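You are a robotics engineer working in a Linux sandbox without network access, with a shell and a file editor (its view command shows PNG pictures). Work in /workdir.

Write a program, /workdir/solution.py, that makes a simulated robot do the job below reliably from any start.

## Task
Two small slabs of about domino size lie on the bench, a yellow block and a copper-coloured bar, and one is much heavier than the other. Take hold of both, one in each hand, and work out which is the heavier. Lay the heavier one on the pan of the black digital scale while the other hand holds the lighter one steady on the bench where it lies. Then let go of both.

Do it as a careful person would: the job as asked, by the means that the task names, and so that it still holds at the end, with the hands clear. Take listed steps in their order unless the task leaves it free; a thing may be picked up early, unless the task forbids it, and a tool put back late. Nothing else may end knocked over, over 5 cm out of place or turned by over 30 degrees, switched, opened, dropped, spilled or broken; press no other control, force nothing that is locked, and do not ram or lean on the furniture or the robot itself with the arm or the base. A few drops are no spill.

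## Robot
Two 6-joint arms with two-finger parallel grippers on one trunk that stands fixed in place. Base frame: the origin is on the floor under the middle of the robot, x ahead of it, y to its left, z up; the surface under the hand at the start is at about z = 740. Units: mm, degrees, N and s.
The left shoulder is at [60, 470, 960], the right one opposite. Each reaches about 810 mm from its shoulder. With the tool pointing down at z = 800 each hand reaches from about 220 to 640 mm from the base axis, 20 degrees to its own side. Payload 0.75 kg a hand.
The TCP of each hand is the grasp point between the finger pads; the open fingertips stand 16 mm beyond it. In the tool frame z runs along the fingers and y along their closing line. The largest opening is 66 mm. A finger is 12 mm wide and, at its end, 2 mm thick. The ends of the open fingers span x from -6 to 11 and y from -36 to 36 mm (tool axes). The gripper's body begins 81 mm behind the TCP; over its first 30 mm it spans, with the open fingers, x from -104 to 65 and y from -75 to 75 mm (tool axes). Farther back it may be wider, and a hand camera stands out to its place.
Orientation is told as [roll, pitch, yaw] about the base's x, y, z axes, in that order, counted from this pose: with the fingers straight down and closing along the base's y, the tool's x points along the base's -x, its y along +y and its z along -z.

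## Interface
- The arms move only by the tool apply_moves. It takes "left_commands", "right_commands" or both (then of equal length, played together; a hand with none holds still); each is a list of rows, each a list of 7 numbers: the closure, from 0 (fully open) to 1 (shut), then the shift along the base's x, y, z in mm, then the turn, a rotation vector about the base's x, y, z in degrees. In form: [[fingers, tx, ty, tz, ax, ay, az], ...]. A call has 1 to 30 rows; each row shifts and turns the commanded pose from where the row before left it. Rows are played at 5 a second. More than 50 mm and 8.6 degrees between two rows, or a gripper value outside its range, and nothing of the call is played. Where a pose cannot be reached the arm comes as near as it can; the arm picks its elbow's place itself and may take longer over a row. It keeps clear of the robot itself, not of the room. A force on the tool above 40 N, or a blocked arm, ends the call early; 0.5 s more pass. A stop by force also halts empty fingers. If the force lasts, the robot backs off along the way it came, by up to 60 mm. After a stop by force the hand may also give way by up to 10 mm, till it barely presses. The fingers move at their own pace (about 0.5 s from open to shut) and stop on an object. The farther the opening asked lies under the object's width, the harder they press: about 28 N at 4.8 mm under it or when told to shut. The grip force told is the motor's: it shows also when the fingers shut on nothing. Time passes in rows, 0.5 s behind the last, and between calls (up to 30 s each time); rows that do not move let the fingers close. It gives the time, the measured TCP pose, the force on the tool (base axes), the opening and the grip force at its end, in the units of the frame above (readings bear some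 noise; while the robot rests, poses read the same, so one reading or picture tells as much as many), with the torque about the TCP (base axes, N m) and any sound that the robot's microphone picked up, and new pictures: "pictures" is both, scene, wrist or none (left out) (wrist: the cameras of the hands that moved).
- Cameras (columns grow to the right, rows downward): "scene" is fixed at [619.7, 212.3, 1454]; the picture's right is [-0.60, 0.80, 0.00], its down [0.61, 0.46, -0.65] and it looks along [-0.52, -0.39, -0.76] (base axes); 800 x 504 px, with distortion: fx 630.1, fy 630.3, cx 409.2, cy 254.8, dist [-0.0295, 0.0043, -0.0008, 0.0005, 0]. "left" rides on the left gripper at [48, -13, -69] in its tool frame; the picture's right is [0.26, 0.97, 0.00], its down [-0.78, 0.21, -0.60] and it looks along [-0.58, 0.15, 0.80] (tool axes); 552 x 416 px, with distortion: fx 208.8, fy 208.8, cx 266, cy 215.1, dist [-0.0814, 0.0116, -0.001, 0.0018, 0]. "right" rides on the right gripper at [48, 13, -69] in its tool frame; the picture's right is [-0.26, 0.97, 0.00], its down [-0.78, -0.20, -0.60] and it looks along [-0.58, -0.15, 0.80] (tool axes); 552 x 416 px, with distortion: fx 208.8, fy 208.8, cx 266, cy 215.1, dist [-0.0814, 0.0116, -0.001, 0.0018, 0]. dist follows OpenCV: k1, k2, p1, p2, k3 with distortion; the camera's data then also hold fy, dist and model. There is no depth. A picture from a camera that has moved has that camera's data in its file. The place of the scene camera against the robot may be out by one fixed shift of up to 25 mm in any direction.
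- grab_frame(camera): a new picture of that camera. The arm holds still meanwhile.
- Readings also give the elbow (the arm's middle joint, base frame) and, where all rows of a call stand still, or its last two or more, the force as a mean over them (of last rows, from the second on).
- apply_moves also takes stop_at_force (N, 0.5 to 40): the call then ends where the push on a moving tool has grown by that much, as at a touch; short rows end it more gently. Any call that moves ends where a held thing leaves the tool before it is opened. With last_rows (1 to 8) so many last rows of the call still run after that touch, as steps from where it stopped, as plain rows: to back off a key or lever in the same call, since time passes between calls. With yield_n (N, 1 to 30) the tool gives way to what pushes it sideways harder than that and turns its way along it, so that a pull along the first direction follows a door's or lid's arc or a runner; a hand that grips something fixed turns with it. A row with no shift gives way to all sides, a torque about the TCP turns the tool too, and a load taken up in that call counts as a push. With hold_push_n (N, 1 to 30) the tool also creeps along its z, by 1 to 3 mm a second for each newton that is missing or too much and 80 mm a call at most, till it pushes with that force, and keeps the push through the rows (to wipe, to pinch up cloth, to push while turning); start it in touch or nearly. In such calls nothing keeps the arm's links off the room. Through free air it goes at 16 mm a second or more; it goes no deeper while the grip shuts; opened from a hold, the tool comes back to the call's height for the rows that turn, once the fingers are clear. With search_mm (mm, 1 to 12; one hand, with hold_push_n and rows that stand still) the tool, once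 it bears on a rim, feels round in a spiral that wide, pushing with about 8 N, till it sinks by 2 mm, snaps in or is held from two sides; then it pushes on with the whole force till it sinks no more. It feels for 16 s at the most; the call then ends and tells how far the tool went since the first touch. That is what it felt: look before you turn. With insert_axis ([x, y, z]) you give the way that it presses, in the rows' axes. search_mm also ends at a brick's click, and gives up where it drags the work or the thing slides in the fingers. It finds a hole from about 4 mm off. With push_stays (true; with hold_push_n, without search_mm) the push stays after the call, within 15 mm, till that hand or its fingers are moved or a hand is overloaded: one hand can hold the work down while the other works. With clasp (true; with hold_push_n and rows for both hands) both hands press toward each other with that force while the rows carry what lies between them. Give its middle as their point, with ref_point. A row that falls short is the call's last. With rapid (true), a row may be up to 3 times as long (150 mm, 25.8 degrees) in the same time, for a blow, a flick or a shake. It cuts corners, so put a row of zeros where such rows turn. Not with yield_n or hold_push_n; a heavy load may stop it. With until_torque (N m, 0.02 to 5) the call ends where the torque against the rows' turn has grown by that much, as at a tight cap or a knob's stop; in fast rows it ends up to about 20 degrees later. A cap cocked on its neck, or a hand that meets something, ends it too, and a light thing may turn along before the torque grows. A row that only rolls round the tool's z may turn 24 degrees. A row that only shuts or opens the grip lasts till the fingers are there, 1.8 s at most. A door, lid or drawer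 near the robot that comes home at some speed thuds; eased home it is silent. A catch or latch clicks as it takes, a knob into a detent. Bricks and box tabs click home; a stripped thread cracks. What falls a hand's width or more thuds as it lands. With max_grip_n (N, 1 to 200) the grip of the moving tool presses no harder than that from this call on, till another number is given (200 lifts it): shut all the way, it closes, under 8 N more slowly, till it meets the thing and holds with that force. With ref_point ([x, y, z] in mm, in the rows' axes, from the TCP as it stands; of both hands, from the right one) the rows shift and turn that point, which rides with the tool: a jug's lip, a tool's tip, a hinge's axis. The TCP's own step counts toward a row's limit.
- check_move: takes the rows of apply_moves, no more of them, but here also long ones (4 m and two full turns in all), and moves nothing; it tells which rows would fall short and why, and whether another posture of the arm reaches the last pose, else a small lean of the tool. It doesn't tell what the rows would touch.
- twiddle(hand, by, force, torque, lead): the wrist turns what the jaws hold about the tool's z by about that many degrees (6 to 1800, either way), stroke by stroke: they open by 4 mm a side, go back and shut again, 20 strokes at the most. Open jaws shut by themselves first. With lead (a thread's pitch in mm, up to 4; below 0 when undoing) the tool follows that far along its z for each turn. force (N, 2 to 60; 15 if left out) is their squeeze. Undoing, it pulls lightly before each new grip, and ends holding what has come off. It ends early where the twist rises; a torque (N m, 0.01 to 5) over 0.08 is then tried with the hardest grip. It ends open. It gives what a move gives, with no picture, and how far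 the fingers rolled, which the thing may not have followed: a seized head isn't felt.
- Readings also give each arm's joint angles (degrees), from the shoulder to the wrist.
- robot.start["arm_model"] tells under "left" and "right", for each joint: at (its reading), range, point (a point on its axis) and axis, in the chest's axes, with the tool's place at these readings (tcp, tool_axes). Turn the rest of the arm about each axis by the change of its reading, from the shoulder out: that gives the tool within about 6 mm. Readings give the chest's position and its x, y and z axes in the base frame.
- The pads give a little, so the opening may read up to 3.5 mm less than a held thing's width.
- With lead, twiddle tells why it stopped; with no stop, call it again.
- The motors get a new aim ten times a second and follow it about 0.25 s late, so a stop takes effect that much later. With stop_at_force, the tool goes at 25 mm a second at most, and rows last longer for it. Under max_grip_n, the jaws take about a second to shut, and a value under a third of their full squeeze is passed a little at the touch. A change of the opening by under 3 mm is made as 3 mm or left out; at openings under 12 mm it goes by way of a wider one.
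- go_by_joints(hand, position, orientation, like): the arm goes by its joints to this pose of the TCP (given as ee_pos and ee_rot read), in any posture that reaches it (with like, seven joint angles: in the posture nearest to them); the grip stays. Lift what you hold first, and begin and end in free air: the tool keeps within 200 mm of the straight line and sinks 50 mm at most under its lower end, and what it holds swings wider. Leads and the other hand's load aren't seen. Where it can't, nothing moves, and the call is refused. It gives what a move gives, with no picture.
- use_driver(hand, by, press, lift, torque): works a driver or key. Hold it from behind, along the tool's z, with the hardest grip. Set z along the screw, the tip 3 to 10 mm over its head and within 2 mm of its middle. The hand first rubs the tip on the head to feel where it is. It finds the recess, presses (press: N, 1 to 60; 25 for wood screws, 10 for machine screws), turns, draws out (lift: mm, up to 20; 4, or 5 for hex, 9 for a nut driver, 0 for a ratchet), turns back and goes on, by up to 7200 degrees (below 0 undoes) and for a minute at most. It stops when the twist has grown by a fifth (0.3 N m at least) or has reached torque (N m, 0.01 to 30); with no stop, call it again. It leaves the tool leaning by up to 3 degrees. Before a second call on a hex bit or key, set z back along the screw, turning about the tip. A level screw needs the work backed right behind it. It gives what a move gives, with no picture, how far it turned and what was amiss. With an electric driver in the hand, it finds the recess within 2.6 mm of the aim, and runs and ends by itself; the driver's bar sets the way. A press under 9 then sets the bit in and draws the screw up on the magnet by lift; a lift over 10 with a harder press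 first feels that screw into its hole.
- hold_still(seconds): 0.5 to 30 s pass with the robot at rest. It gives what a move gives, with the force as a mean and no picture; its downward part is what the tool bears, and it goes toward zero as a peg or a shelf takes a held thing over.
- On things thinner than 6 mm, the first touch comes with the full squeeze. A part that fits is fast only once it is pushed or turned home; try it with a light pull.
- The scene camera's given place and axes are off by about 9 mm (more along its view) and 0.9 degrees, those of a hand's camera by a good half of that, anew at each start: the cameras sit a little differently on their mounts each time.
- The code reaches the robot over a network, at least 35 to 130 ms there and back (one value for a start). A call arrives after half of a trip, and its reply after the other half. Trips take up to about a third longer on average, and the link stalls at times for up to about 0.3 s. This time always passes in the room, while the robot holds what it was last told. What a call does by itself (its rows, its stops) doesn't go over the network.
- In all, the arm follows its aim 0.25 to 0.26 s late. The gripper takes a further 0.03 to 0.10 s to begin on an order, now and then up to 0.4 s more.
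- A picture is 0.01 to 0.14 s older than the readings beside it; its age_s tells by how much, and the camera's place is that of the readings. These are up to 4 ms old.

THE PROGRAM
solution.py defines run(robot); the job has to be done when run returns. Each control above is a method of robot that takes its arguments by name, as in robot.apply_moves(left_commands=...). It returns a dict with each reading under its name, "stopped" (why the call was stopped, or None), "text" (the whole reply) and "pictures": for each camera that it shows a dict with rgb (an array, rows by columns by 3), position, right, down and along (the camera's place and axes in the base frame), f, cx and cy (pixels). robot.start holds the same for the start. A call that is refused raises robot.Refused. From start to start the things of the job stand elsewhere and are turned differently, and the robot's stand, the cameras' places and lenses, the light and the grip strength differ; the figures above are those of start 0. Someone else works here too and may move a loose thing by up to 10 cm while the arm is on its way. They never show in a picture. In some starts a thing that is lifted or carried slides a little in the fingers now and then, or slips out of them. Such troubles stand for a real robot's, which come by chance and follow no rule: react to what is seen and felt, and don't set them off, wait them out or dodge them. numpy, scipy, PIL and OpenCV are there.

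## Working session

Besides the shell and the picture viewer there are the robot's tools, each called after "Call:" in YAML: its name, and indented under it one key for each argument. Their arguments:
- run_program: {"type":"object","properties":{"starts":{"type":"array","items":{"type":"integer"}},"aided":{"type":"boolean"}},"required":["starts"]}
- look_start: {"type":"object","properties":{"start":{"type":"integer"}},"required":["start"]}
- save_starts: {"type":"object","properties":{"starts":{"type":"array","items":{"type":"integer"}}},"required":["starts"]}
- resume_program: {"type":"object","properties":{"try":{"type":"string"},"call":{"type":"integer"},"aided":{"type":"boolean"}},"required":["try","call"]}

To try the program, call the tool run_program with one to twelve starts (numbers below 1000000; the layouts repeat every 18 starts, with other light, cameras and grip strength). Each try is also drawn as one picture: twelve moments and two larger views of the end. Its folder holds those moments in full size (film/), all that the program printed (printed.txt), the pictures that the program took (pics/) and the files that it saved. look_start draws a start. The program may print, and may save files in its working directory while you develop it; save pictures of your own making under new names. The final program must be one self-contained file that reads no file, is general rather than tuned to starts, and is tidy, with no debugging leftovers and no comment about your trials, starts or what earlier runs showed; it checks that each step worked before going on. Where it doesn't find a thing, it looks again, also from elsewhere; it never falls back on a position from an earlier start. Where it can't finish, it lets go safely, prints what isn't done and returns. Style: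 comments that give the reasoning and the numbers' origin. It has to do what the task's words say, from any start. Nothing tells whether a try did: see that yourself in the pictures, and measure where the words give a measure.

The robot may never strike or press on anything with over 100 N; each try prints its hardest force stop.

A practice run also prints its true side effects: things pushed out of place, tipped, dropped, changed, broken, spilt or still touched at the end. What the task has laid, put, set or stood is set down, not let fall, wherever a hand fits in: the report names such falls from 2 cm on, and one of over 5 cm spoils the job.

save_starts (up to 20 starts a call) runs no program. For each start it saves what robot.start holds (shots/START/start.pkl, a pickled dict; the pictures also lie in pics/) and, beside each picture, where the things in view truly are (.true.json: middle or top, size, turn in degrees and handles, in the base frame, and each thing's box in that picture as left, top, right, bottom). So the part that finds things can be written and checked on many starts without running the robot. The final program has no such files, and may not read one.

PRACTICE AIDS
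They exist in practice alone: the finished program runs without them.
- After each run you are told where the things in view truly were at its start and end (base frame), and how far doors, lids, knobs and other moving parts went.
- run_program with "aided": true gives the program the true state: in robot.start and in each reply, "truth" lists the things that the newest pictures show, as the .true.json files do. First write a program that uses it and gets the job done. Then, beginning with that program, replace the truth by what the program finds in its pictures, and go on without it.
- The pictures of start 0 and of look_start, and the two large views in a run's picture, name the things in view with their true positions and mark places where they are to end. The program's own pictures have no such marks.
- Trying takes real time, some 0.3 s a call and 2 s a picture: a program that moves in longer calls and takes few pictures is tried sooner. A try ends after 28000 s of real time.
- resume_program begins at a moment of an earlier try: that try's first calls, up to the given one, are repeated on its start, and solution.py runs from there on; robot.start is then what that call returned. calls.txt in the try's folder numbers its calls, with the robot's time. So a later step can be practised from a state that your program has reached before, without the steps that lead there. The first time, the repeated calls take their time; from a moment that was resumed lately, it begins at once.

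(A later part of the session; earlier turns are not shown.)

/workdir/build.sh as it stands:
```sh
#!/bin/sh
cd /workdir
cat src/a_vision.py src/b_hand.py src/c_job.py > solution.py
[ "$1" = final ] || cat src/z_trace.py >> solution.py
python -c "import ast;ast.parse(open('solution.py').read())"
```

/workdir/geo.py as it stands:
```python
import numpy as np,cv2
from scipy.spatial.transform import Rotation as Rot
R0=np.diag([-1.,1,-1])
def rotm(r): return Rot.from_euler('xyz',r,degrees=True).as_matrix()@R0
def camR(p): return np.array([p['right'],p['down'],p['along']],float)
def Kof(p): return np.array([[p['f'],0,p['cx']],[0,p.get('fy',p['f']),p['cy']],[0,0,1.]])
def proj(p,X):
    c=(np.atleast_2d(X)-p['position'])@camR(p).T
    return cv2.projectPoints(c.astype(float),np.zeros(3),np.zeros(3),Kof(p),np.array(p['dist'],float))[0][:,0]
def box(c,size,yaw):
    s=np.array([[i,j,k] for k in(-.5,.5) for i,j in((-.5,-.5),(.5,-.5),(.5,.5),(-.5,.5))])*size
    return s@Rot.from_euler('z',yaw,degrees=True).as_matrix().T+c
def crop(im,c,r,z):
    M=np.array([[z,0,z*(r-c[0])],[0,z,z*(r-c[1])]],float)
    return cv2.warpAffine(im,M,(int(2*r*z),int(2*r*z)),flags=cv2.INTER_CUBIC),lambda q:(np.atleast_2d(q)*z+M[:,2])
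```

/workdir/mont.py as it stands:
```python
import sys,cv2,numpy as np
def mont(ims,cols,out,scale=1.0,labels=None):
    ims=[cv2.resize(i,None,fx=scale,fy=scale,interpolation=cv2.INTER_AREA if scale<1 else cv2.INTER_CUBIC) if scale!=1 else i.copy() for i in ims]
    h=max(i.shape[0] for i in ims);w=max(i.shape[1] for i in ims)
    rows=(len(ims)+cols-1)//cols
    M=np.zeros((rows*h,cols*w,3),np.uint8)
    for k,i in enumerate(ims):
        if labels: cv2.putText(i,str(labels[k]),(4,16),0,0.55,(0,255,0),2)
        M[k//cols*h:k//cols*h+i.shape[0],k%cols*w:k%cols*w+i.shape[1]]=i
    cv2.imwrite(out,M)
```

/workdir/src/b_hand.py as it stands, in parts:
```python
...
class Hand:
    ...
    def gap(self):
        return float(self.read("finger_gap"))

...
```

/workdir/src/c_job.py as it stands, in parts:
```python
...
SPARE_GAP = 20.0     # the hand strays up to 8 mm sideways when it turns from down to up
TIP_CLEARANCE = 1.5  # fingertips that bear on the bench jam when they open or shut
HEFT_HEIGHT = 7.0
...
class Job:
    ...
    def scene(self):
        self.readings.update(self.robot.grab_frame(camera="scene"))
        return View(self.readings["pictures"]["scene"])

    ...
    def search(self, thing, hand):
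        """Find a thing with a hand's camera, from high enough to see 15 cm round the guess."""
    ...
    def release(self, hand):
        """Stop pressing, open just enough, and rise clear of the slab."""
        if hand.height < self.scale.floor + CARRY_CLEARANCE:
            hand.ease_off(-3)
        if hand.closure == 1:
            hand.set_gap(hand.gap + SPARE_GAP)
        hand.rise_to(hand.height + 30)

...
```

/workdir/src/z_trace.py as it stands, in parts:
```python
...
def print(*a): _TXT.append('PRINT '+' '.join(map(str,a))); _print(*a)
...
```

```bash
cd /workdir && sed -i 's/^TIP_CLEARANCE = 1.5 /TIP_CLEARANCE = 2.0 /; s/hand.ease_off(-3)/hand.ease_off(0.5)/' src/c_job.py && ./build.sh
```

```text
(no output)
```

Call:
run_program:
  starts: [1,21,202,203,207,209,211,214]

```text
start 1: the program ran to its end; ended at 230 s after 223 calls; force stops 0; side effects: none; picture: runs/009_start1/film.png
truly, at the start (base frame, mm): beeswax block middle [243.0, 238.0, 747.0], turned 45.0 degrees; copper ingot middle [246.0, -234.0, 744.0], turned 3.0 degrees; kitchen scale pan top [408.0, 35.0, 758.0], turned -90.0 degrees; kitchen scale tare button middle [304.0, -20.0, 759.0], slid to -0.0 (shut 0.0, open 2.0); kitchen scale middle [390.0, 35.0, 749.0], turned -90.0 degrees; long plastic wrapper middle [605.0, -213.0, 743.0], its own corners [[644.0, -363.0, 746.0], [588.0, -60.0, 740.0], [563.0, -64.0, 742.0], [619.0, -366.0, 740.0]], 100% lying open; desk lamp middle [609.0, 525.0, 968.0], turned 90.0 degrees; water bottle middle [588.0, -393.0, 899.0], turned 90.0 degrees; brass filigree ornament middle [647.0, -190.0, 749.0], turned 82.0 degrees; red and yellow snack bag middle [663.0, -31.0, 753.0]
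truly, at the end (base frame, mm): beeswax block middle [242.0, 238.0, 747.0], turned 43.0 degrees; copper ingot middle [407.0, 40.0, 762.0], turned -110.0 degrees; kitchen scale pan top [408.0, 35.0, 758.0], turned -90.0 degrees; lid middle [588.0, -393.0, 1053.0], turned 90.0 degrees; water bottle middle [588.0, -393.0, 899.0], turned 90.0 degrees; kitchen scale tare button middle [304.0, -20.0, 759.0], slid to -0.0 (shut 0.0, open 2.0); kitchen scale middle [390.0, 35.0, 749.0], turned -90.0 degrees; long plastic wrapper middle [605.0, -213.0, 743.0], its own corners [[644.0, -363.0, 746.0], [588.0, -60.0, 740.0], [563.0, -64.0, 742.0], [619.0, -366.0, 740.0]], 100% lying open
truly, parts that move: kitchen scale tare button slides from 0 (shut) to 2 (open) mm: -0 at the start, -0 to -0 on the way, -0 at the end
the copper bar weighs about 0.52 N
the yellow block weighs about 0.16 N
done: the copper bar lies on the scale
calls 223 t 230.4

start 21: the program ran to its end; ended at 258 s after 245 calls; force stops 0; side effects: none; picture: runs/009_start21/film.png
truly, at the start (base frame, mm): beeswax block middle [353.0, 304.0, 747.0], turned 68.0 degrees; copper ingot middle [372.0, -92.0, 744.0], turned 163.0 degrees; kitchen scale pan top [458.0, 31.0, 758.0], turned -90.0 degrees; kitchen scale tare button middle [354.0, -24.0, 759.0], slid to -0.0 (shut 0.0, open 2.0); kitchen scale middle [440.0, 31.0, 749.0], turned -90.0 degrees; desk lamp middle [659.0, 521.0, 968.0], turned 90.0 degrees; long plastic wrapper middle [655.0, -213.0, 743.0], its own corners [[694.0, -363.0, 746.0], [638.0, -60.0, 740.0], [613.0, -64.0, 742.0], [669.0, -366.0, 740.0]], 100% lying open
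truly, at the end (base frame, mm): beeswax block middle [351.0, 305.0, 747.0], turned 68.0 degrees; copper ingot middle [449.0, 0.0, 762.0], turned 53.0 degrees; kitchen scale pan top [458.0, 31.0, 758.0], turned -90.0 degrees; lid middle [638.0, -393.0, 1053.0], turned 90.0 degrees; water bottle middle [638.0, -393.0, 899.0], turned 90.0 degrees; desk lamp middle [659.0, 521.0, 968.0], turned 90.0 degrees; kitchen scale tare button middle [354.0, -24.0, 759.0], slid to -0.0 (shut 0.0, open 2.0); kitchen scale middle [440.0, 31.0, 749.0], turned -90.0 degrees
truly, parts that move: kitchen scale tare button slides from 0 (shut) to 2 (open) mm: -0 at the start, -0 to -0 on the way, -0 at the end; desk lamp switch slides from 0 (shut) to 2 (open) mm: -0 at the start, -0 to -0 on the way, -0 at the end
copper bar: it is no longer seen where it lay
the copper bar weighs about 0.60 N
the yellow block weighs about 0.14 N
done: the copper bar lies on the scale
calls 245 t 257.5

start 202: the program ran to its end; ended at 226 s after 216 calls; force stops 0; side effects: none; picture: runs/009_start202/film.png
truly, at the start (base frame, mm): beeswax block middle [405.0, 246.0, 747.0], turned 109.0 degrees; copper ingot middle [310.0, -253.0, 744.0], turned -78.0 degrees; kitchen scale pan top [488.0, -50.0, 758.0], turned -90.0 degrees; kitchen scale tare button middle [384.0, -105.0, 759.0], slid to -0.0 (shut 0.0, open 2.0); kitchen scale middle [470.0, -50.0, 749.0], turned -90.0 degrees
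truly, at the end (base frame, mm): beeswax block middle [405.0, 245.0, 747.0], turned 108.0 degrees; copper ingot middle [490.0, -49.0, 762.0], turned -115.0 degrees; kitchen scale pan top [488.0, -50.0, 758.0], turned -90.0 degrees; kitchen scale tare button middle [384.0, -105.0, 759.0], slid to -0.0 (shut 0.0, open 2.0); kitchen scale middle [470.0, -50.0, 749.0], turned -90.0 degrees
truly, parts that move: kitchen scale tare button slides from 0 (shut) to 2 (open) mm: -0 at the start, -0 to -0 on the way, -0 at the end; desk lamp switch slides from 0 (shut) to 2 (open) mm: -0 at the start, -0 to -0 on the way, -0 at the end
the copper bar weighs about 0.63 N
the yellow block weighs about 0.09 N
done: the copper bar lies on the scale
calls 216 t 225.7

start 203: the program ran to its end; ended at 250 s after 235 calls; force stops 0; side effects: none; picture: runs/009_start203/film.png
truly, at the start (base frame, mm): beeswax block middle [358.0, 94.0, 747.0], turned 88.0 degrees; copper ingot middle [297.0, -305.0, 744.0], turned 61.0 degrees; kitchen scale pan top [408.0, -153.0, 758.0], turned -90.0 degrees; lid middle [588.0, -393.0, 1053.0], turned 90.0 degrees; water bottle middle [588.0, -393.0, 899.0], turned 90.0 degrees; kitchen scale tare button middle [304.0, -208.0, 759.0], slid to -0.0 (shut 0.0, open 2.0); kitchen scale middle [390.0, -153.0, 749.0], turned -90.0 degrees; long plastic wrapper middle [605.0, -213.0, 743.0], its own corners [[644.0, -363.0, 746.0], [588.0, -60.0, 740.0], [563.0, -64.0, 742.0], [619.0, -366.0, 740.0]], 100% lying open; black pin vice middle [670.0, -429.0, 752.0], turned 90.0 degrees; desk lamp middle [609.0, 337.0, 968.0], turned 90.0 degrees; brass filigree ornament middle [647.0, -190.0, 749.0], turned 82.0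 degrees; flat file middle [678.0, -336.0, 748.0], turned 90.0 degrees; red and yellow snack bag middle [663.0, -31.0, 753.0]; part stripped red wire middle [744.0, -386.0, 742.0], turned 90.0 degrees
truly, at the end (base frame, mm): beeswax block middle [355.0, 95.0, 747.0], turned 87.0 degrees; copper ingot middle [415.0, -135.0, 762.0], turned -5.0 degrees; kitchen scale pan top [408.0, -153.0, 758.0], turned -90.0 degrees; kitchen scale tare button middle [304.0, -208.0, 759.0], slid to -0.0 (shut 0.0, open 2.0); lid middle [588.0, -393.0, 1053.0], turned 90.0 degrees; desk lamp middle [609.0, 337.0, 968.0], turned 90.0 degrees; water bottle middle [588.0, -393.0, 899.0], turned 90.0 degrees; kitchen scale middle [390.0, -153.0, 749.0], turned -90.0 degrees; long plastic wrapper middle [605.0, -213.0, 743.0], its own corners [[644.0, -363.0, 746.0], [588.0, -60.0, 740.0], [563.0, -64.0, 742.0], [619.0, -366.0, 740.0]], 100% lying open
truly, parts that move: kitchen scale tare button slides from 0 (shut) to 2 (open) mm: -0 at the start, -0 to -0 on the way, -0 at the end; desk lamp switch slides from 0 (shut) to 2 (open) mm: -0 at the start, -0 to -0 on the way, -0 at the end
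copper bar: it is no longer seen where it lay
the copper bar weighs about 0.89 N
the yellow block weighs about 0.15 N
done: the copper bar lies on the scale
calls 235 t 249.6

start 207: the program ran to its end; ended at 347 s after 348 calls; force stops 0; side effects: none; picture: runs/009_start207/film.png
truly, at the start (base frame, mm): beeswax block middle [460.0, 216.0, 747.0], turned 54.0 degrees; copper ingot middle [334.0, -89.0, 744.0], turned -33.0 degrees; kitchen scale pan top [508.0, 46.0, 758.0], turned -90.0 degrees; kitchen scale tare button middle [404.0, -9.0, 759.0], slid to -0.0 (shut 0.0, open 2.0); kitchen scale middle [490.0, 46.0, 749.0], turned -90.0 degrees; long plastic wrapper middle [705.0, -213.0, 743.0], its own corners [[744.0, -363.0, 746.0], [688.0, -60.0, 740.0], [663.0, -64.0, 742.0], [719.0, -366.0, 740.0]], 100% lying open; brass filigree ornament middle [747.0, -190.0, 749.0], turned 82.0 degrees; red and yellow snack bag middle [763.0, -31.0, 753.0]
truly, at the end (base frame, mm): beeswax block middle [462.0, 214.0, 747.0], turned 54.0 degrees; copper ingot middle [481.0, 28.0, 762.0], turned 50.0 degrees; kitchen scale pan top [508.0, 46.0, 758.0], turned -90.0 degrees; lid middle [688.0, -393.0, 1053.0], turned 90.0 degrees; water bottle middle [688.0, -393.0, 899.0], turned 90.0 degrees; kitchen scale tare button middle [404.0, -9.0, 759.0], slid to -0.0 (shut 0.0, open 2.0); kitchen scale middle [490.0, 46.0, 749.0], turned -90.0 degrees; desk lamp middle [709.0, 536.0, 968.0], turned 90.0 degrees
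truly, parts that move: kitchen scale tare button slides from 0 (shut) to 2 (open) mm: -0 at the start, -0 to -0 on the way, -0 at the end; desk lamp switch slides from 0 (shut) to 2 (open) mm: -0 at the start, -0 to -0 on the way, -0 at the end
copper bar: the fingers did not meet the surface beside it (z = 747)
yellow block: it has slid down in the fingers
the copper bar weighs about 0.75 N
the yellow block weighs about -0.04 N
done: the copper bar lies on the scale
calls 348 t 346.9

start 209: the program ran to its end; ended at 216 s after 221 calls; force stops 0; side effects: none; picture: runs/009_start209/film.png
truly, at the start (base frame, mm): beeswax block middle [469.0, 279.0, 747.0], turned -84.0 degrees; copper ingot middle [333.0, -135.0, 744.0], turned 41.0 degrees; kitchen scale pan top [424.0, 50.0, 758.0], turned -90.0 degrees; kitchen scale tare button middle [320.0, -5.0, 759.0], slid to -0.0 (shut 0.0, open 2.0); kitchen scale middle [406.0, 50.0, 749.0], turned -90.0 degrees; lid middle [638.0, -343.0, 1053.0], turned 90.0 degrees; water bottle middle [638.0, -343.0, 899.0], turned 90.0 degrees; long plastic wrapper middle [655.0, -163.0, 743.0], its own corners [[694.0, -313.0, 746.0], [638.0, -10.0, 740.0], [613.0, -14.0, 742.0], [669.0, -316.0, 740.0]], 100% lying open; desk lamp middle [625.0, 540.0, 968.0], turned 90.0 degrees; brass filigree ornament middle [697.0, -140.0, 749.0], turned 82.0 degrees
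truly, at the end (base frame, mm): beeswax block middle [467.0, 278.0, 747.0], turned -83.0 degrees; copper ingot middle [390.0, 23.0, 762.0], turned 56.0 degrees; kitchen scale pan top [424.0, 50.0, 758.0], turned -90.0 degrees; lid middle [638.0, -343.0, 1053.0], turned 90.0 degrees; water bottle middle [638.0, -343.0, 899.0], turned 90.0 degrees; desk lamp middle [625.0, 540.0, 968.0], turned 90.0 degrees; kitchen scale middle [406.0, 50.0, 749.0], turned -90.0 degrees; kitchen scale tare button middle [320.0, -5.0, 759.0], slid to -0.0 (shut 0.0, open 2.0)
truly, parts that move: kitchen scale tare button slides from 0 (shut) to 2 (open) mm: -0 at the start, -0 to -0 on the way, -0 at the end
the copper bar weighs about 0.55 N
the yellow block weighs about -0.07 N
copper bar: the pan cannot be reached with this grip
the right hand has no way to take the copper bar for the job
not done: lay the heavier on the scale; let go of the lighter
calls 221 t 216.4

start 211: the program ran to its end; ended at 329 s after 339 calls; force stops 0; side effects: none; picture: runs/009_start211/film.png
truly, at the start (base frame, mm): beeswax block middle [430.0, 243.0, 747.0], turned -41.0 degrees; copper ingot middle [467.0, -184.0, 744.0], turned -77.0 degrees; kitchen scale pan top [459.0, 0.0, 758.0], turned -90.0 degrees; kitchen scale tare button middle [355.0, -55.0, 759.0], slid to -0.0 (shut 0.0, open 2.0); kitchen scale middle [441.0, 0.0, 749.0], turned -90.0 degrees; desk lamp middle [660.0, 490.0, 968.0], turned 90.0 degrees; desk lamp switch middle [588.0, 537.0, 762.0], slid to -0.0 (shut 0.0, open 2.0); steel parts cup middle [771.0, 320.0, 758.0], turned 90.0 degrees
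truly, at the end (base frame, mm): beeswax block middle [431.0, 242.0, 747.0], turned -41.0 degrees; copper ingot middle [465.0, -21.0, 762.0], turned 52.0 degrees; kitchen scale pan top [459.0, 0.0, 758.0], turned -90.0 degrees; kitchen scale tare button middle [355.0, -55.0, 759.0], slid to -0.0 (shut 0.0, open 2.0); desk lamp middle [660.0, 490.0, 968.0], turned 90.0 degrees; desk lamp switch middle [588.0, 537.0, 762.0], slid to -0.0 (shut 0.0, open 2.0); kitchen scale middle [441.0, 0.0, 749.0], turned -90.0 degrees
truly, parts that move: kitchen scale tare button slides from 0 (shut) to 2 (open) mm: -0 at the start, -0 to -0 on the way, -0 at the end; desk lamp switch slides from 0 (shut) to 2 (open) mm: -0 at the start, -0 to -0 on the way, -0 at the end
yellow block: it has slid down in the fingers
the copper bar weighs about 0.54 N
the yellow block weighs about 0.21 N
done: the copper bar lies on the scale
calls 339 t 329.1

start 214: the program ran to its end; ended at 220 s after 213 calls; force stops 0; side effects: none; picture: runs/009_start214/film.png
truly, at the start (base frame, mm): beeswax block middle [283.0, 129.0, 747.0], turned 41.0 degrees; copper ingot middle [324.0, -113.0, 744.0], turned 30.0 degrees; kitchen scale pan top [458.0, 55.0, 758.0], turned -90.0 degrees; kitchen scale tare button middle [354.0, 0.0, 759.0], slid to -0.0 (shut 0.0, open 2.0); kitchen scale middle [440.0, 55.0, 749.0], turned -90.0 degrees; long plastic wrapper middle [655.0, -213.0, 743.0], its own corners [[694.0, -363.0, 746.0], [638.0, -60.0, 740.0], [613.0, -64.0, 742.0], [669.0, -366.0, 740.0]], 100% lying open; water bottle middle [638.0, -393.0, 899.0], turned 90.0 degrees; brass filigree ornament middle [697.0, -190.0, 749.0], turned 82.0 degrees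; red and yellow snack bag middle [713.0, -31.0, 753.0]; flat file middle [728.0, -336.0, 748.0], turned 90.0 degrees; borax bag middle [779.0, -176.0, 745.0]
truly, at the end (base frame, mm): beeswax block middle [282.0, 132.0, 747.0], turned 40.0 degrees; copper ingot middle [429.0, 33.0, 762.0], turned 70.0 degrees; kitchen scale pan top [458.0, 55.0, 758.0], turned -90.0 degrees; lid middle [638.0, -393.0, 1053.0], turned 90.0 degrees; water bottle middle [638.0, -393.0, 899.0], turned 90.0 degrees; kitchen scale middle [440.0, 55.0, 749.0], turned -90.0 degrees; desk lamp middle [659.0, 545.0, 968.0], turned 90.0 degrees; kitchen scale tare button middle [354.0, 0.0, 759.0], slid to -0.0 (shut 0.0, open 2.0)
truly, parts that move: kitchen scale tare button slides from 0 (shut) to 2 (open) mm: -0 at the start, -0 to -0 on the way, -0 at the end
the copper bar weighs about 0.69 N
the yellow block weighs about 0.03 N
done: the copper bar lies on the scale
calls 213 t 220.4
```

```bash
cd /workdir && cat > tr.sh <<'E'
#!/bin/sh
# tr.sh run pattern before after
sed 's/^ *//; s/, 0.0, 0.0, 0.0\]/]/; s/, /,/g; s/d\[0.0,0.0,/dz[/; s/rot\[[^]]*\] //' runs/$1/trace.txt | grep -m${5:-1} -B$3 -A$4 -E "$2" | cut -c1-140
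E
chmod +x tr.sh; ./tr.sh 009_start209 "cannot be reached" 9 14; grep -E "plan_grip|find\(scale" runs/009_start209/trace.txt; echo; ./tr.sh 009_start207 "did not meet" 12 0; echo; ./tr.sh 009_start207 "slid down" 7 0; echo; ./tr.sh 009_start211 "slid down" 7 0
```

```text
go(R,[388.3,-64.1,775.0,55.1,12.5]) = None
#173 t170.2 r n3 g1.00 d[1.8,41.4,1.0] -> tip[392.5,-25.2,774.6] F[-10.2,-16.2,2.3] gap12.9 
go(R,[389.2,-23.5,775.0,55.0,12.4]) = None
#174 t171.3 r n3 g1.00 d[-1.5,43.1,0.4] -> tip[392.2,17.1,774.4] F[-12.1,-18.2,2.5] gap12.9 
go(R,[391.0,17.9,775.0,55.1,12.5]) = None
go(R,[391.0,17.9,775.0,55.1,12.5]) = None
#175 t171.3 grab_frame {'camera': 'scene'}
find(scale,v) = [199.5,216.6,179.5]
follow_scale() = True
PRINT copper bar: the pan cannot be reached with this grip
#176 t172.3 r n1 g1.00 dz[-1.6] -> tip[391.4,17.4,772.1] F[-11.7,-18.3,4.1] gap12.9 
#177 t173.1 r n1 g1.00 dz[-1.6] -> tip[391.4,17.8,770.0] F[-12.0,-18.5,2.4] gap12.9 
#178 t173.9 r n1 g1.00 dz[-1.6] -> tip[391.1,17.2,768.4] F[-11.0,-16.6,4.1] gap12.9 
#179 t174.6 r n1 g1.00 dz[-1.6] -> tip[391.2,17.9,767.9] F[-6.2,-10.3,5.1] gap12.9 
#180 t175.4 r n1 g1.00 dz[-1.6] -> tip[390.9,17.8,767.1] F[-9.8,-16.0,4.0] gap12.9 
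#181 t176.1 r n1 g1.00 dz[-1.6] -> tip[391.4,19.1,766.7] F[-1.9,-4.0,4.1] gap12.9 
#182 t176.9 r n1 g1.00 dz[-1.6] -> tip[391.4,19.2,766.5] F[-9.9,-15.6,6.9] gap12.9 
#183 t177.6 r n1 g1.00 dz[-1.6] -> tip[392.4,20.6,766.5] F[-2.9,-6.6,7.0] gap12.9 
#184 t178.4 r n1 g1.00 dz[-1.6] -> tip[392.6,21.4,766.2] F[0.8,0.7,7.4] gap12.9 
#185 t179.2 r n1 g1.00 dz[-1.6] -> tip[392.7,21.5,765.7] F[-6.8,-10.4,9.4] gap12.9 
sink_to(R,730.00) = (True,16.00)
#186 t179.9 r n1 g1.00 dz[2.0] -> tip[392.7,21.6,765.7] F[-7.6,-11.6,7.0] gap12.9 
#187 t180.7 r n1 g1.00 dz[2.0] -> tip[392.7,21.7,765.8] F[-7.9,-12.8,5.3] gap12.9 
#188 t181.4 r n1 g1.00 dz[2.0] -> tip[392.6,21.6,765.8] F[-7.4,-12.8,3.7] gap12.9 
  find(scale,v) = [337.1, 40.9, 0.0]
  find(scale,v,[337.1, 40.9, 0.0],170) = [311.9, 51.9, -2.1]
  find(scale,v,[311.9, 51.9, -2.1],45.00) = [315.9, 48.4, -1.9]
  plan_grip(,bar) = ([326.0, -132.6, 740.0, 37.9, 15.0],14.00)
  plan_grip(,block) = ([479.0, 272.9, 740.0, -79.0, 5.0],24.00)
  find(scale,v) = [337.1, 40.9, 0.0]
  find(scale,v) = [199.5, 216.6, 179.5]

find(bar,v,[331.6,-80.5,146.0],45.00) = [331.6,-81.2,146.2]
#27 t28.1 r n3 g0.48 dz[0.0] -> tip[332.5,-79.2,768.4] F[3.1,2.5,4.8] gap34.0 
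#28 t28.9 r n1 g0.48 d[-0.9,-2.1,-1.4] -> tip[330.9,-81.2,765.6] F[5.0,4.3,3.2] gap34.0 
go(R,[331.6,-81.2,767.0,146.2,30.0]) = None
#29 t29.9 r n2 g0.48 d[0.7,-0.0,-14.6] -> tip[331.3,-81.4,753.9] F[2.7,2.8,4.3] gap34.0 
go(R,[331.6,-81.2,751.0,146.2,30.0]) = None
#30 t30.7 r n1 g0.48 dz[-1.6] -> tip[330.5,-82.0,751.5] F[0.2,0.0,4.9] gap34.0 
#31 t31.4 r n1 g0.48 dz[-1.6] -> tip[330.4,-82.2,749.0] F[-1.9,-0.9,5.9] gap34.0 
#32 t32.2 r n1 g0.48 dz[-1.6] -> tip[330.4,-82.2,747.5] F[-1.3,-1.1,5.3] gap34.0 
#33 t33.0 r n1 g0.48 dz[-1.6] -> tip[330.5,-82.0,747.3] F[-0.6,-3.2,7.2] gap33.7 
#34 t33.8 r n1 g0.48 dz[-1.6] -> tip[330.6,-81.9,747.3] F[-3.3,-5.7,10.1] gap33.4 
sink_to(R,730.00) = (True,8.00)
PRINT copper bar: the fingers did not meet the surface beside it (z = 747)

#186 t192.8 l n1 g1.00 dz[-1.6] -> tip[461.8,217.4,747.7] F[-2.2,2.6,5.1] gap23.9 
#187 t193.6 l n1 g1.00 dz[-1.6] -> tip[461.5,217.5,745.7] F[-1.2,2.1,5.5] gap23.9 
#188 t194.4 l n1 g1.00 dz[-1.6] -> tip[461.8,217.5,745.1] F[-0.8,3.0,5.5] gap23.9 
#189 t195.2 l n1 g1.00 dz[-1.6] -> tip[461.9,217.4,744.8] F[-1.5,2.9,6.1] gap23.9 
#190 t195.9 l n1 g1.00 dz[-1.6] -> tip[462.4,217.0,744.7] F[-0.3,0.8,9.4] gap23.9 
#191 t196.7 l n1 g1.00 dz[-1.6] -> tip[462.6,216.7,744.6] F[-5.9,3.1,10.2] gap23.9 
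sink_to(L,741.86) = (True,11.20)
PRINT yellow block: it has slid down in the fingers

#151 t148.4 l n17 g1.00 dz[24.4] -> tip[423.0,242.3,750.9] F[4.0,-2.5,-8.3] gap24.0 
#152 t149.2 l n1 g1.00 dz[-17.9] -> tip[428.6,239.5,749.6] F[-1.0,0.9,5.5] gap24.0 
#153 t150.1 l n1 g1.00 dz[-1.6] -> tip[428.7,239.3,747.9] F[-1.2,0.0,4.9] gap24.0 
#154 t150.9 l n1 g1.00 dz[-1.6] -> tip[429.2,239.4,746.0] F[-1.5,0.2,5.5] gap24.0 
#155 t151.6 l n1 g1.00 dz[-1.6] -> tip[429.4,239.3,745.8] F[-3.2,3.0,7.9] gap24.0 
#156 t152.4 l n1 g1.00 dz[-1.6] -> tip[429.9,238.7,745.6] F[-1.1,0.1,10.4] gap24.0 
sink_to(L,743.00) = (True,6.40)
PRINT yellow block: it has slid down in the fingers
```

```bash
cd /workdir && ls runs/009_start209/pics/*.png | xargs -n1 basename | tr '\n' ' '; echo; ls runs/009_start207/pics/*.png | xargs -n1 basename | tr '\n' ' '; echo; grep -E "sink_to\(.,7(30|51).00|plan_grip" runs/009_*/trace.txt -B1 | grep -v "^--" | sed 's/runs.009_start//; s/.trace.txt.//' | awk '/plan_grip\(/{print; next} /sink_to/{print prev} {prev=$1" "$4" "$(NF-10)" "$(NF-9)" "$(NF-8)" "$(NF-7)" "$(NF-1)" "$NF}' | sed 's/  */ /g' | grep -v search | head -60
python - <<'E'
from mont import *
import glob
a=sorted(glob.glob('runs/009_start209/pics/*scene.png'))
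b=sorted(glob.glob('runs/009_start207/pics/*right.png'))
c=sorted(glob.glob('runs/009_start209/pics/*right.png'))
im=[cv2.resize(cv2.imread(a[-1]),(660,416)),cv2.imread(b[7]),cv2.imread(c[-1])]
mont(im,3,'view/a.png',0.8,[a[-1][-13:],b[7][-13:],c[-1][-13:]])
E
```

```text
000_left.png 000_right.png 000_scene.png 003_left.png 007_right.png 008_scene.png 010_right.png 012_right.png 020_right.png 023_right.png 026_right.png 030_right.png 088_right.png 092_left.png 094_left.png 097_left.png 100_left.png 155_left.png 190_scene.png 201_scene.png 224_scene.png 227_right.png 
000_left.png 000_right.png 000_scene.png 003_left.png 010_right.png 011_scene.png 013_right.png 015_right.png 023_right.png 025_right.png 027_right.png 030_right.png 053_right.png 057_right.png 059_right.png 061_right.png 112_right.png 115_left.png 118_left.png 121_left.png 124_left.png 189_left.png 236_left.png 239_left.png 244_left.png 248_left.png 308_left.png 322_scene.png 331_scene.png 357_right.png 361_right.png 364_right.png 380_left.png awk: cmd. line:1: (FILENAME=- FNR=1) fatal: attempt to access field -6
```

View /workdir/view/a.png

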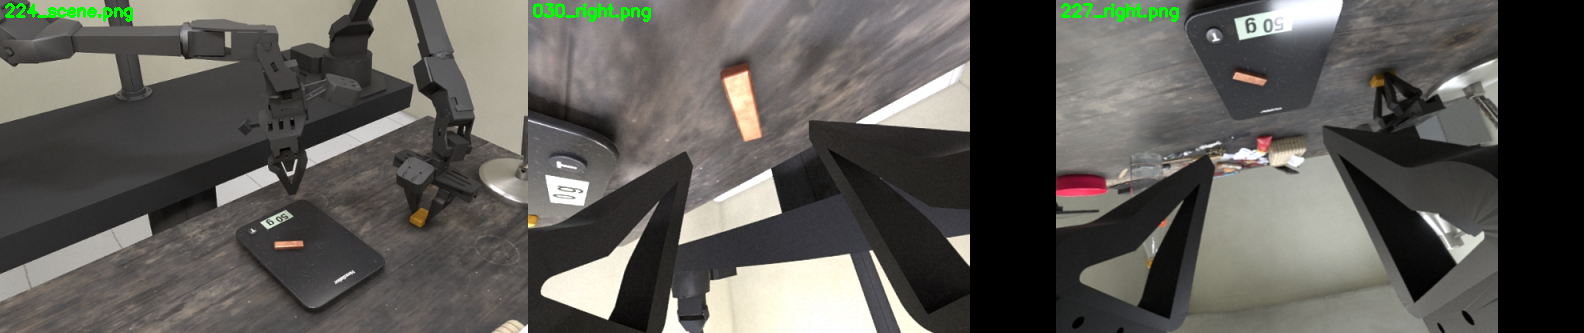

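```bash
cd /workdir && cat > summ.py <<'E'
import sys,glob,re
for d in sorted(sum([glob.glob('runs/'+a) for a in sys.argv[1:]],[])):
    out=[];z=None;maxF=0;hf=[]
    for l in open(d+'/trace.txt'):
        l=l.strip()
        m=re.search(r'tip\[([^]]*)\].*F\[([^]]*)\] gap([\d.]+)',l)
        if m: z=float(m[1].split(',')[2]);F=float(m[2].split(',')[2]);maxF=max(maxF,F);continue
        if l.startswith('heft'): hf.append(l[6]+l.split('= ')[1]);continue
        if l.startswith('plan_grip'):
            v=[float(x) for x in re.findall(r'-?[\d.]+',l.split('=')[1])];out.append('%s(%d,%d y%d p%d w%d)'%(l[11:14],v[0],v[1],v[3],v[4],v[5]))
        elif l.startswith('sink_to') and 'True' in l: out.append('%s%.1f/%dN'%(l[8],z,F))
        elif l.startswith('PRINT') and 'weighs' not in l: out.append('<'+l[6:60]+'>')
        elif l.startswith('find') and l.endswith('None'): out.append('miss:'+l[5:10]+('' if '[' in l else 'S')+('@%d'%z if z and '[' in l else ''))
    print(d[5:].replace('_start',':'),' '.join(out),'maxF',maxF)
    if '-h' in sys.argv: print('    ',' '.join(hf))
E
python summ.py '009*' -h
```

```text
009:1 bar(244,-230 y182 p25 w14) R743.3/16N blo(247,217 y-133 p25 w24) L740.7/15N L742.9/10N L743.1/14N L742.8/22N R764.5/10N <done: the copper bar lies on the scale> maxF 22.2
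     R-8.87 R-9.16 R-8.99 L-11.83 L-11.60 L-11.59 R-9.71 L-11.83 R-9.35 L-11.84
009:202 bar(309,-236 y97 p20 w14) R741.2/18N blo(406,241 y-73 p0 w24) L739.8/14N R744.6/12N R744.2/14N L740.0/12N R767.8/9N <done: the copper bar lies on the scale> maxF 18.2
     R-11.25 R-11.19 R-11.30 L-9.71 L-9.53 L-9.74 R-11.80 L-9.83 R-11.95 L-9.67
009:203 bar(302,-302 y62 p0 w14) miss:bar,v@793 <copper bar: it is no longer seen where it lay> bar(226,-257 y155 p35 w50) R738.9/19N blo(353,103 y-90 p0 w24) L743.5/11N L744.2/11N R760.9/10N <done: the copper bar lies on the scale> maxF 19.6
     R-11.22 R-10.66 R-11.44 L-8.98 L-8.54 L-8.90 R-11.95 L-8.88 R-12.04 L-9.03
009:207 bar(331,-79 y146 p30 w14) R747.3/10N <copper bar: the fingers did not meet the surface besid> bar(331,-79 y-33 p30 w14) R741.6/9N R750.4/5N blo(462,221 y45 p0 w24) L739.9/11N L744.6/10N <yellow block: it has slid down in the fingers> L744.3/15N blo(462,224 y46 p0 w24) L740.1/11N L740.4/9N miss:scaleS R767.7/10N <done: the copper bar lies on the scale> maxF 15.2
     R-8.62 R-8.62 R-8.48 L-9.03 L-9.00 L-8.93 R-9.61 L-8.74 R-9.04 L-8.62 L-9.03 L-8.61 L-8.92
009:209 bar(326,-132 y37 p15 w14) R743.4/11N blo(479,272 y-79 p5 w24) L740.6/11N L741.6/10N <copper bar: the pan cannot be reached with this grip> R765.7/9N <the right hand has no way to take the copper bar for t> L741.5/11N maxF 11.8
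     R-10.34 R-10.37 R-10.34 L-9.03 L-8.96 L-8.56 R-11.01 L-8.87 R-10.79 L-8.69
009:21 bar(365,-88 y-20 p20 w14) miss:bar,v@766 <copper bar: it is no longer seen where it lay> bar(336,-152 y131 p20 w14) R744.6/11N blo(351,309 y-115 p0 w24) L740.1/15N L741.2/15N R763.0/8N <done: the copper bar lies on the scale> maxF 15.8
     R-8.82 R-8.91 R-8.89 L-9.54 L-9.70 L-9.50 R-9.54 L-9.54 R-9.18 L-9.99 R-9.47 L-9.72
009:211 bar(474,-175 y-77 p15 w14) R741.6/11N blo(438,239 y-38 p5 w24) L741.0/13N L745.6/10N <yellow block: it has slid down in the fingers> L745.4/12N blo(439,238 y-38 p5 w24) L740.8/11N L742.5/12N miss:scaleS R766.2/12N <done: the copper bar lies on the scale> maxF 13.5
     R-7.75 R-7.55 R-7.48 L-8.90 L-8.92 L-9.13 R-8.10 L-8.81 L-9.02 L-9.02 L-9.24 R-8.13 L-9.10 R-8.22 L-9.16
009:214 bar(323,-104 y28 p20 w14) R744.2/14N blo(283,139 y39 p0 w24) L741.2/14N L744.5/12N L744.4/11N L744.1/17N R765.1/9N <done: the copper bar lies on the scale> maxF 17.8
     R-10.12 R-9.97 R-10.08 L-9.51 L-9.82 L-9.49 R-10.76 L-9.65 R-10.74 L-9.63
```

```bash
cd /workdir && python - <<'E'
import pickle,cv2,numpy as np
from geo import *
from mont import *
ims=[]
for s in (3,7,12):
    p=pickle.load(open(f'shots/{s}/start.pkl','rb'))['pictures']['scene'];im=np.ascontiguousarray((255*(p['rgb'][...,::-1]/255.)**.6).astype(np.uint8))
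    print(p['position'])
    for x,z,c in((175,850,(0,0,255)),(170,815,(0,255,0)),(170,770,(255,128,0))):
        q=proj(p,np.array([[x,y,z] for y in range(-600,601,40)],float))
        for a in q: cv2.circle(im,tuple(np.int32(a)),2,c,-1)
    for y in(470,-470):
        for z in (833,960): cv2.circle(im,tuple(np.int32(proj(p,np.array([60.,y,z]))[0])),4,(0,255,255),1)
    ims.append(im)
mont(ims,2,'view/a.png',0.9)
E
```

```text
[ 855.2  119.6 1398.6]
[ 113.5 -688.7 1251.8]
[ 882.4  326.6 1655.9]
```

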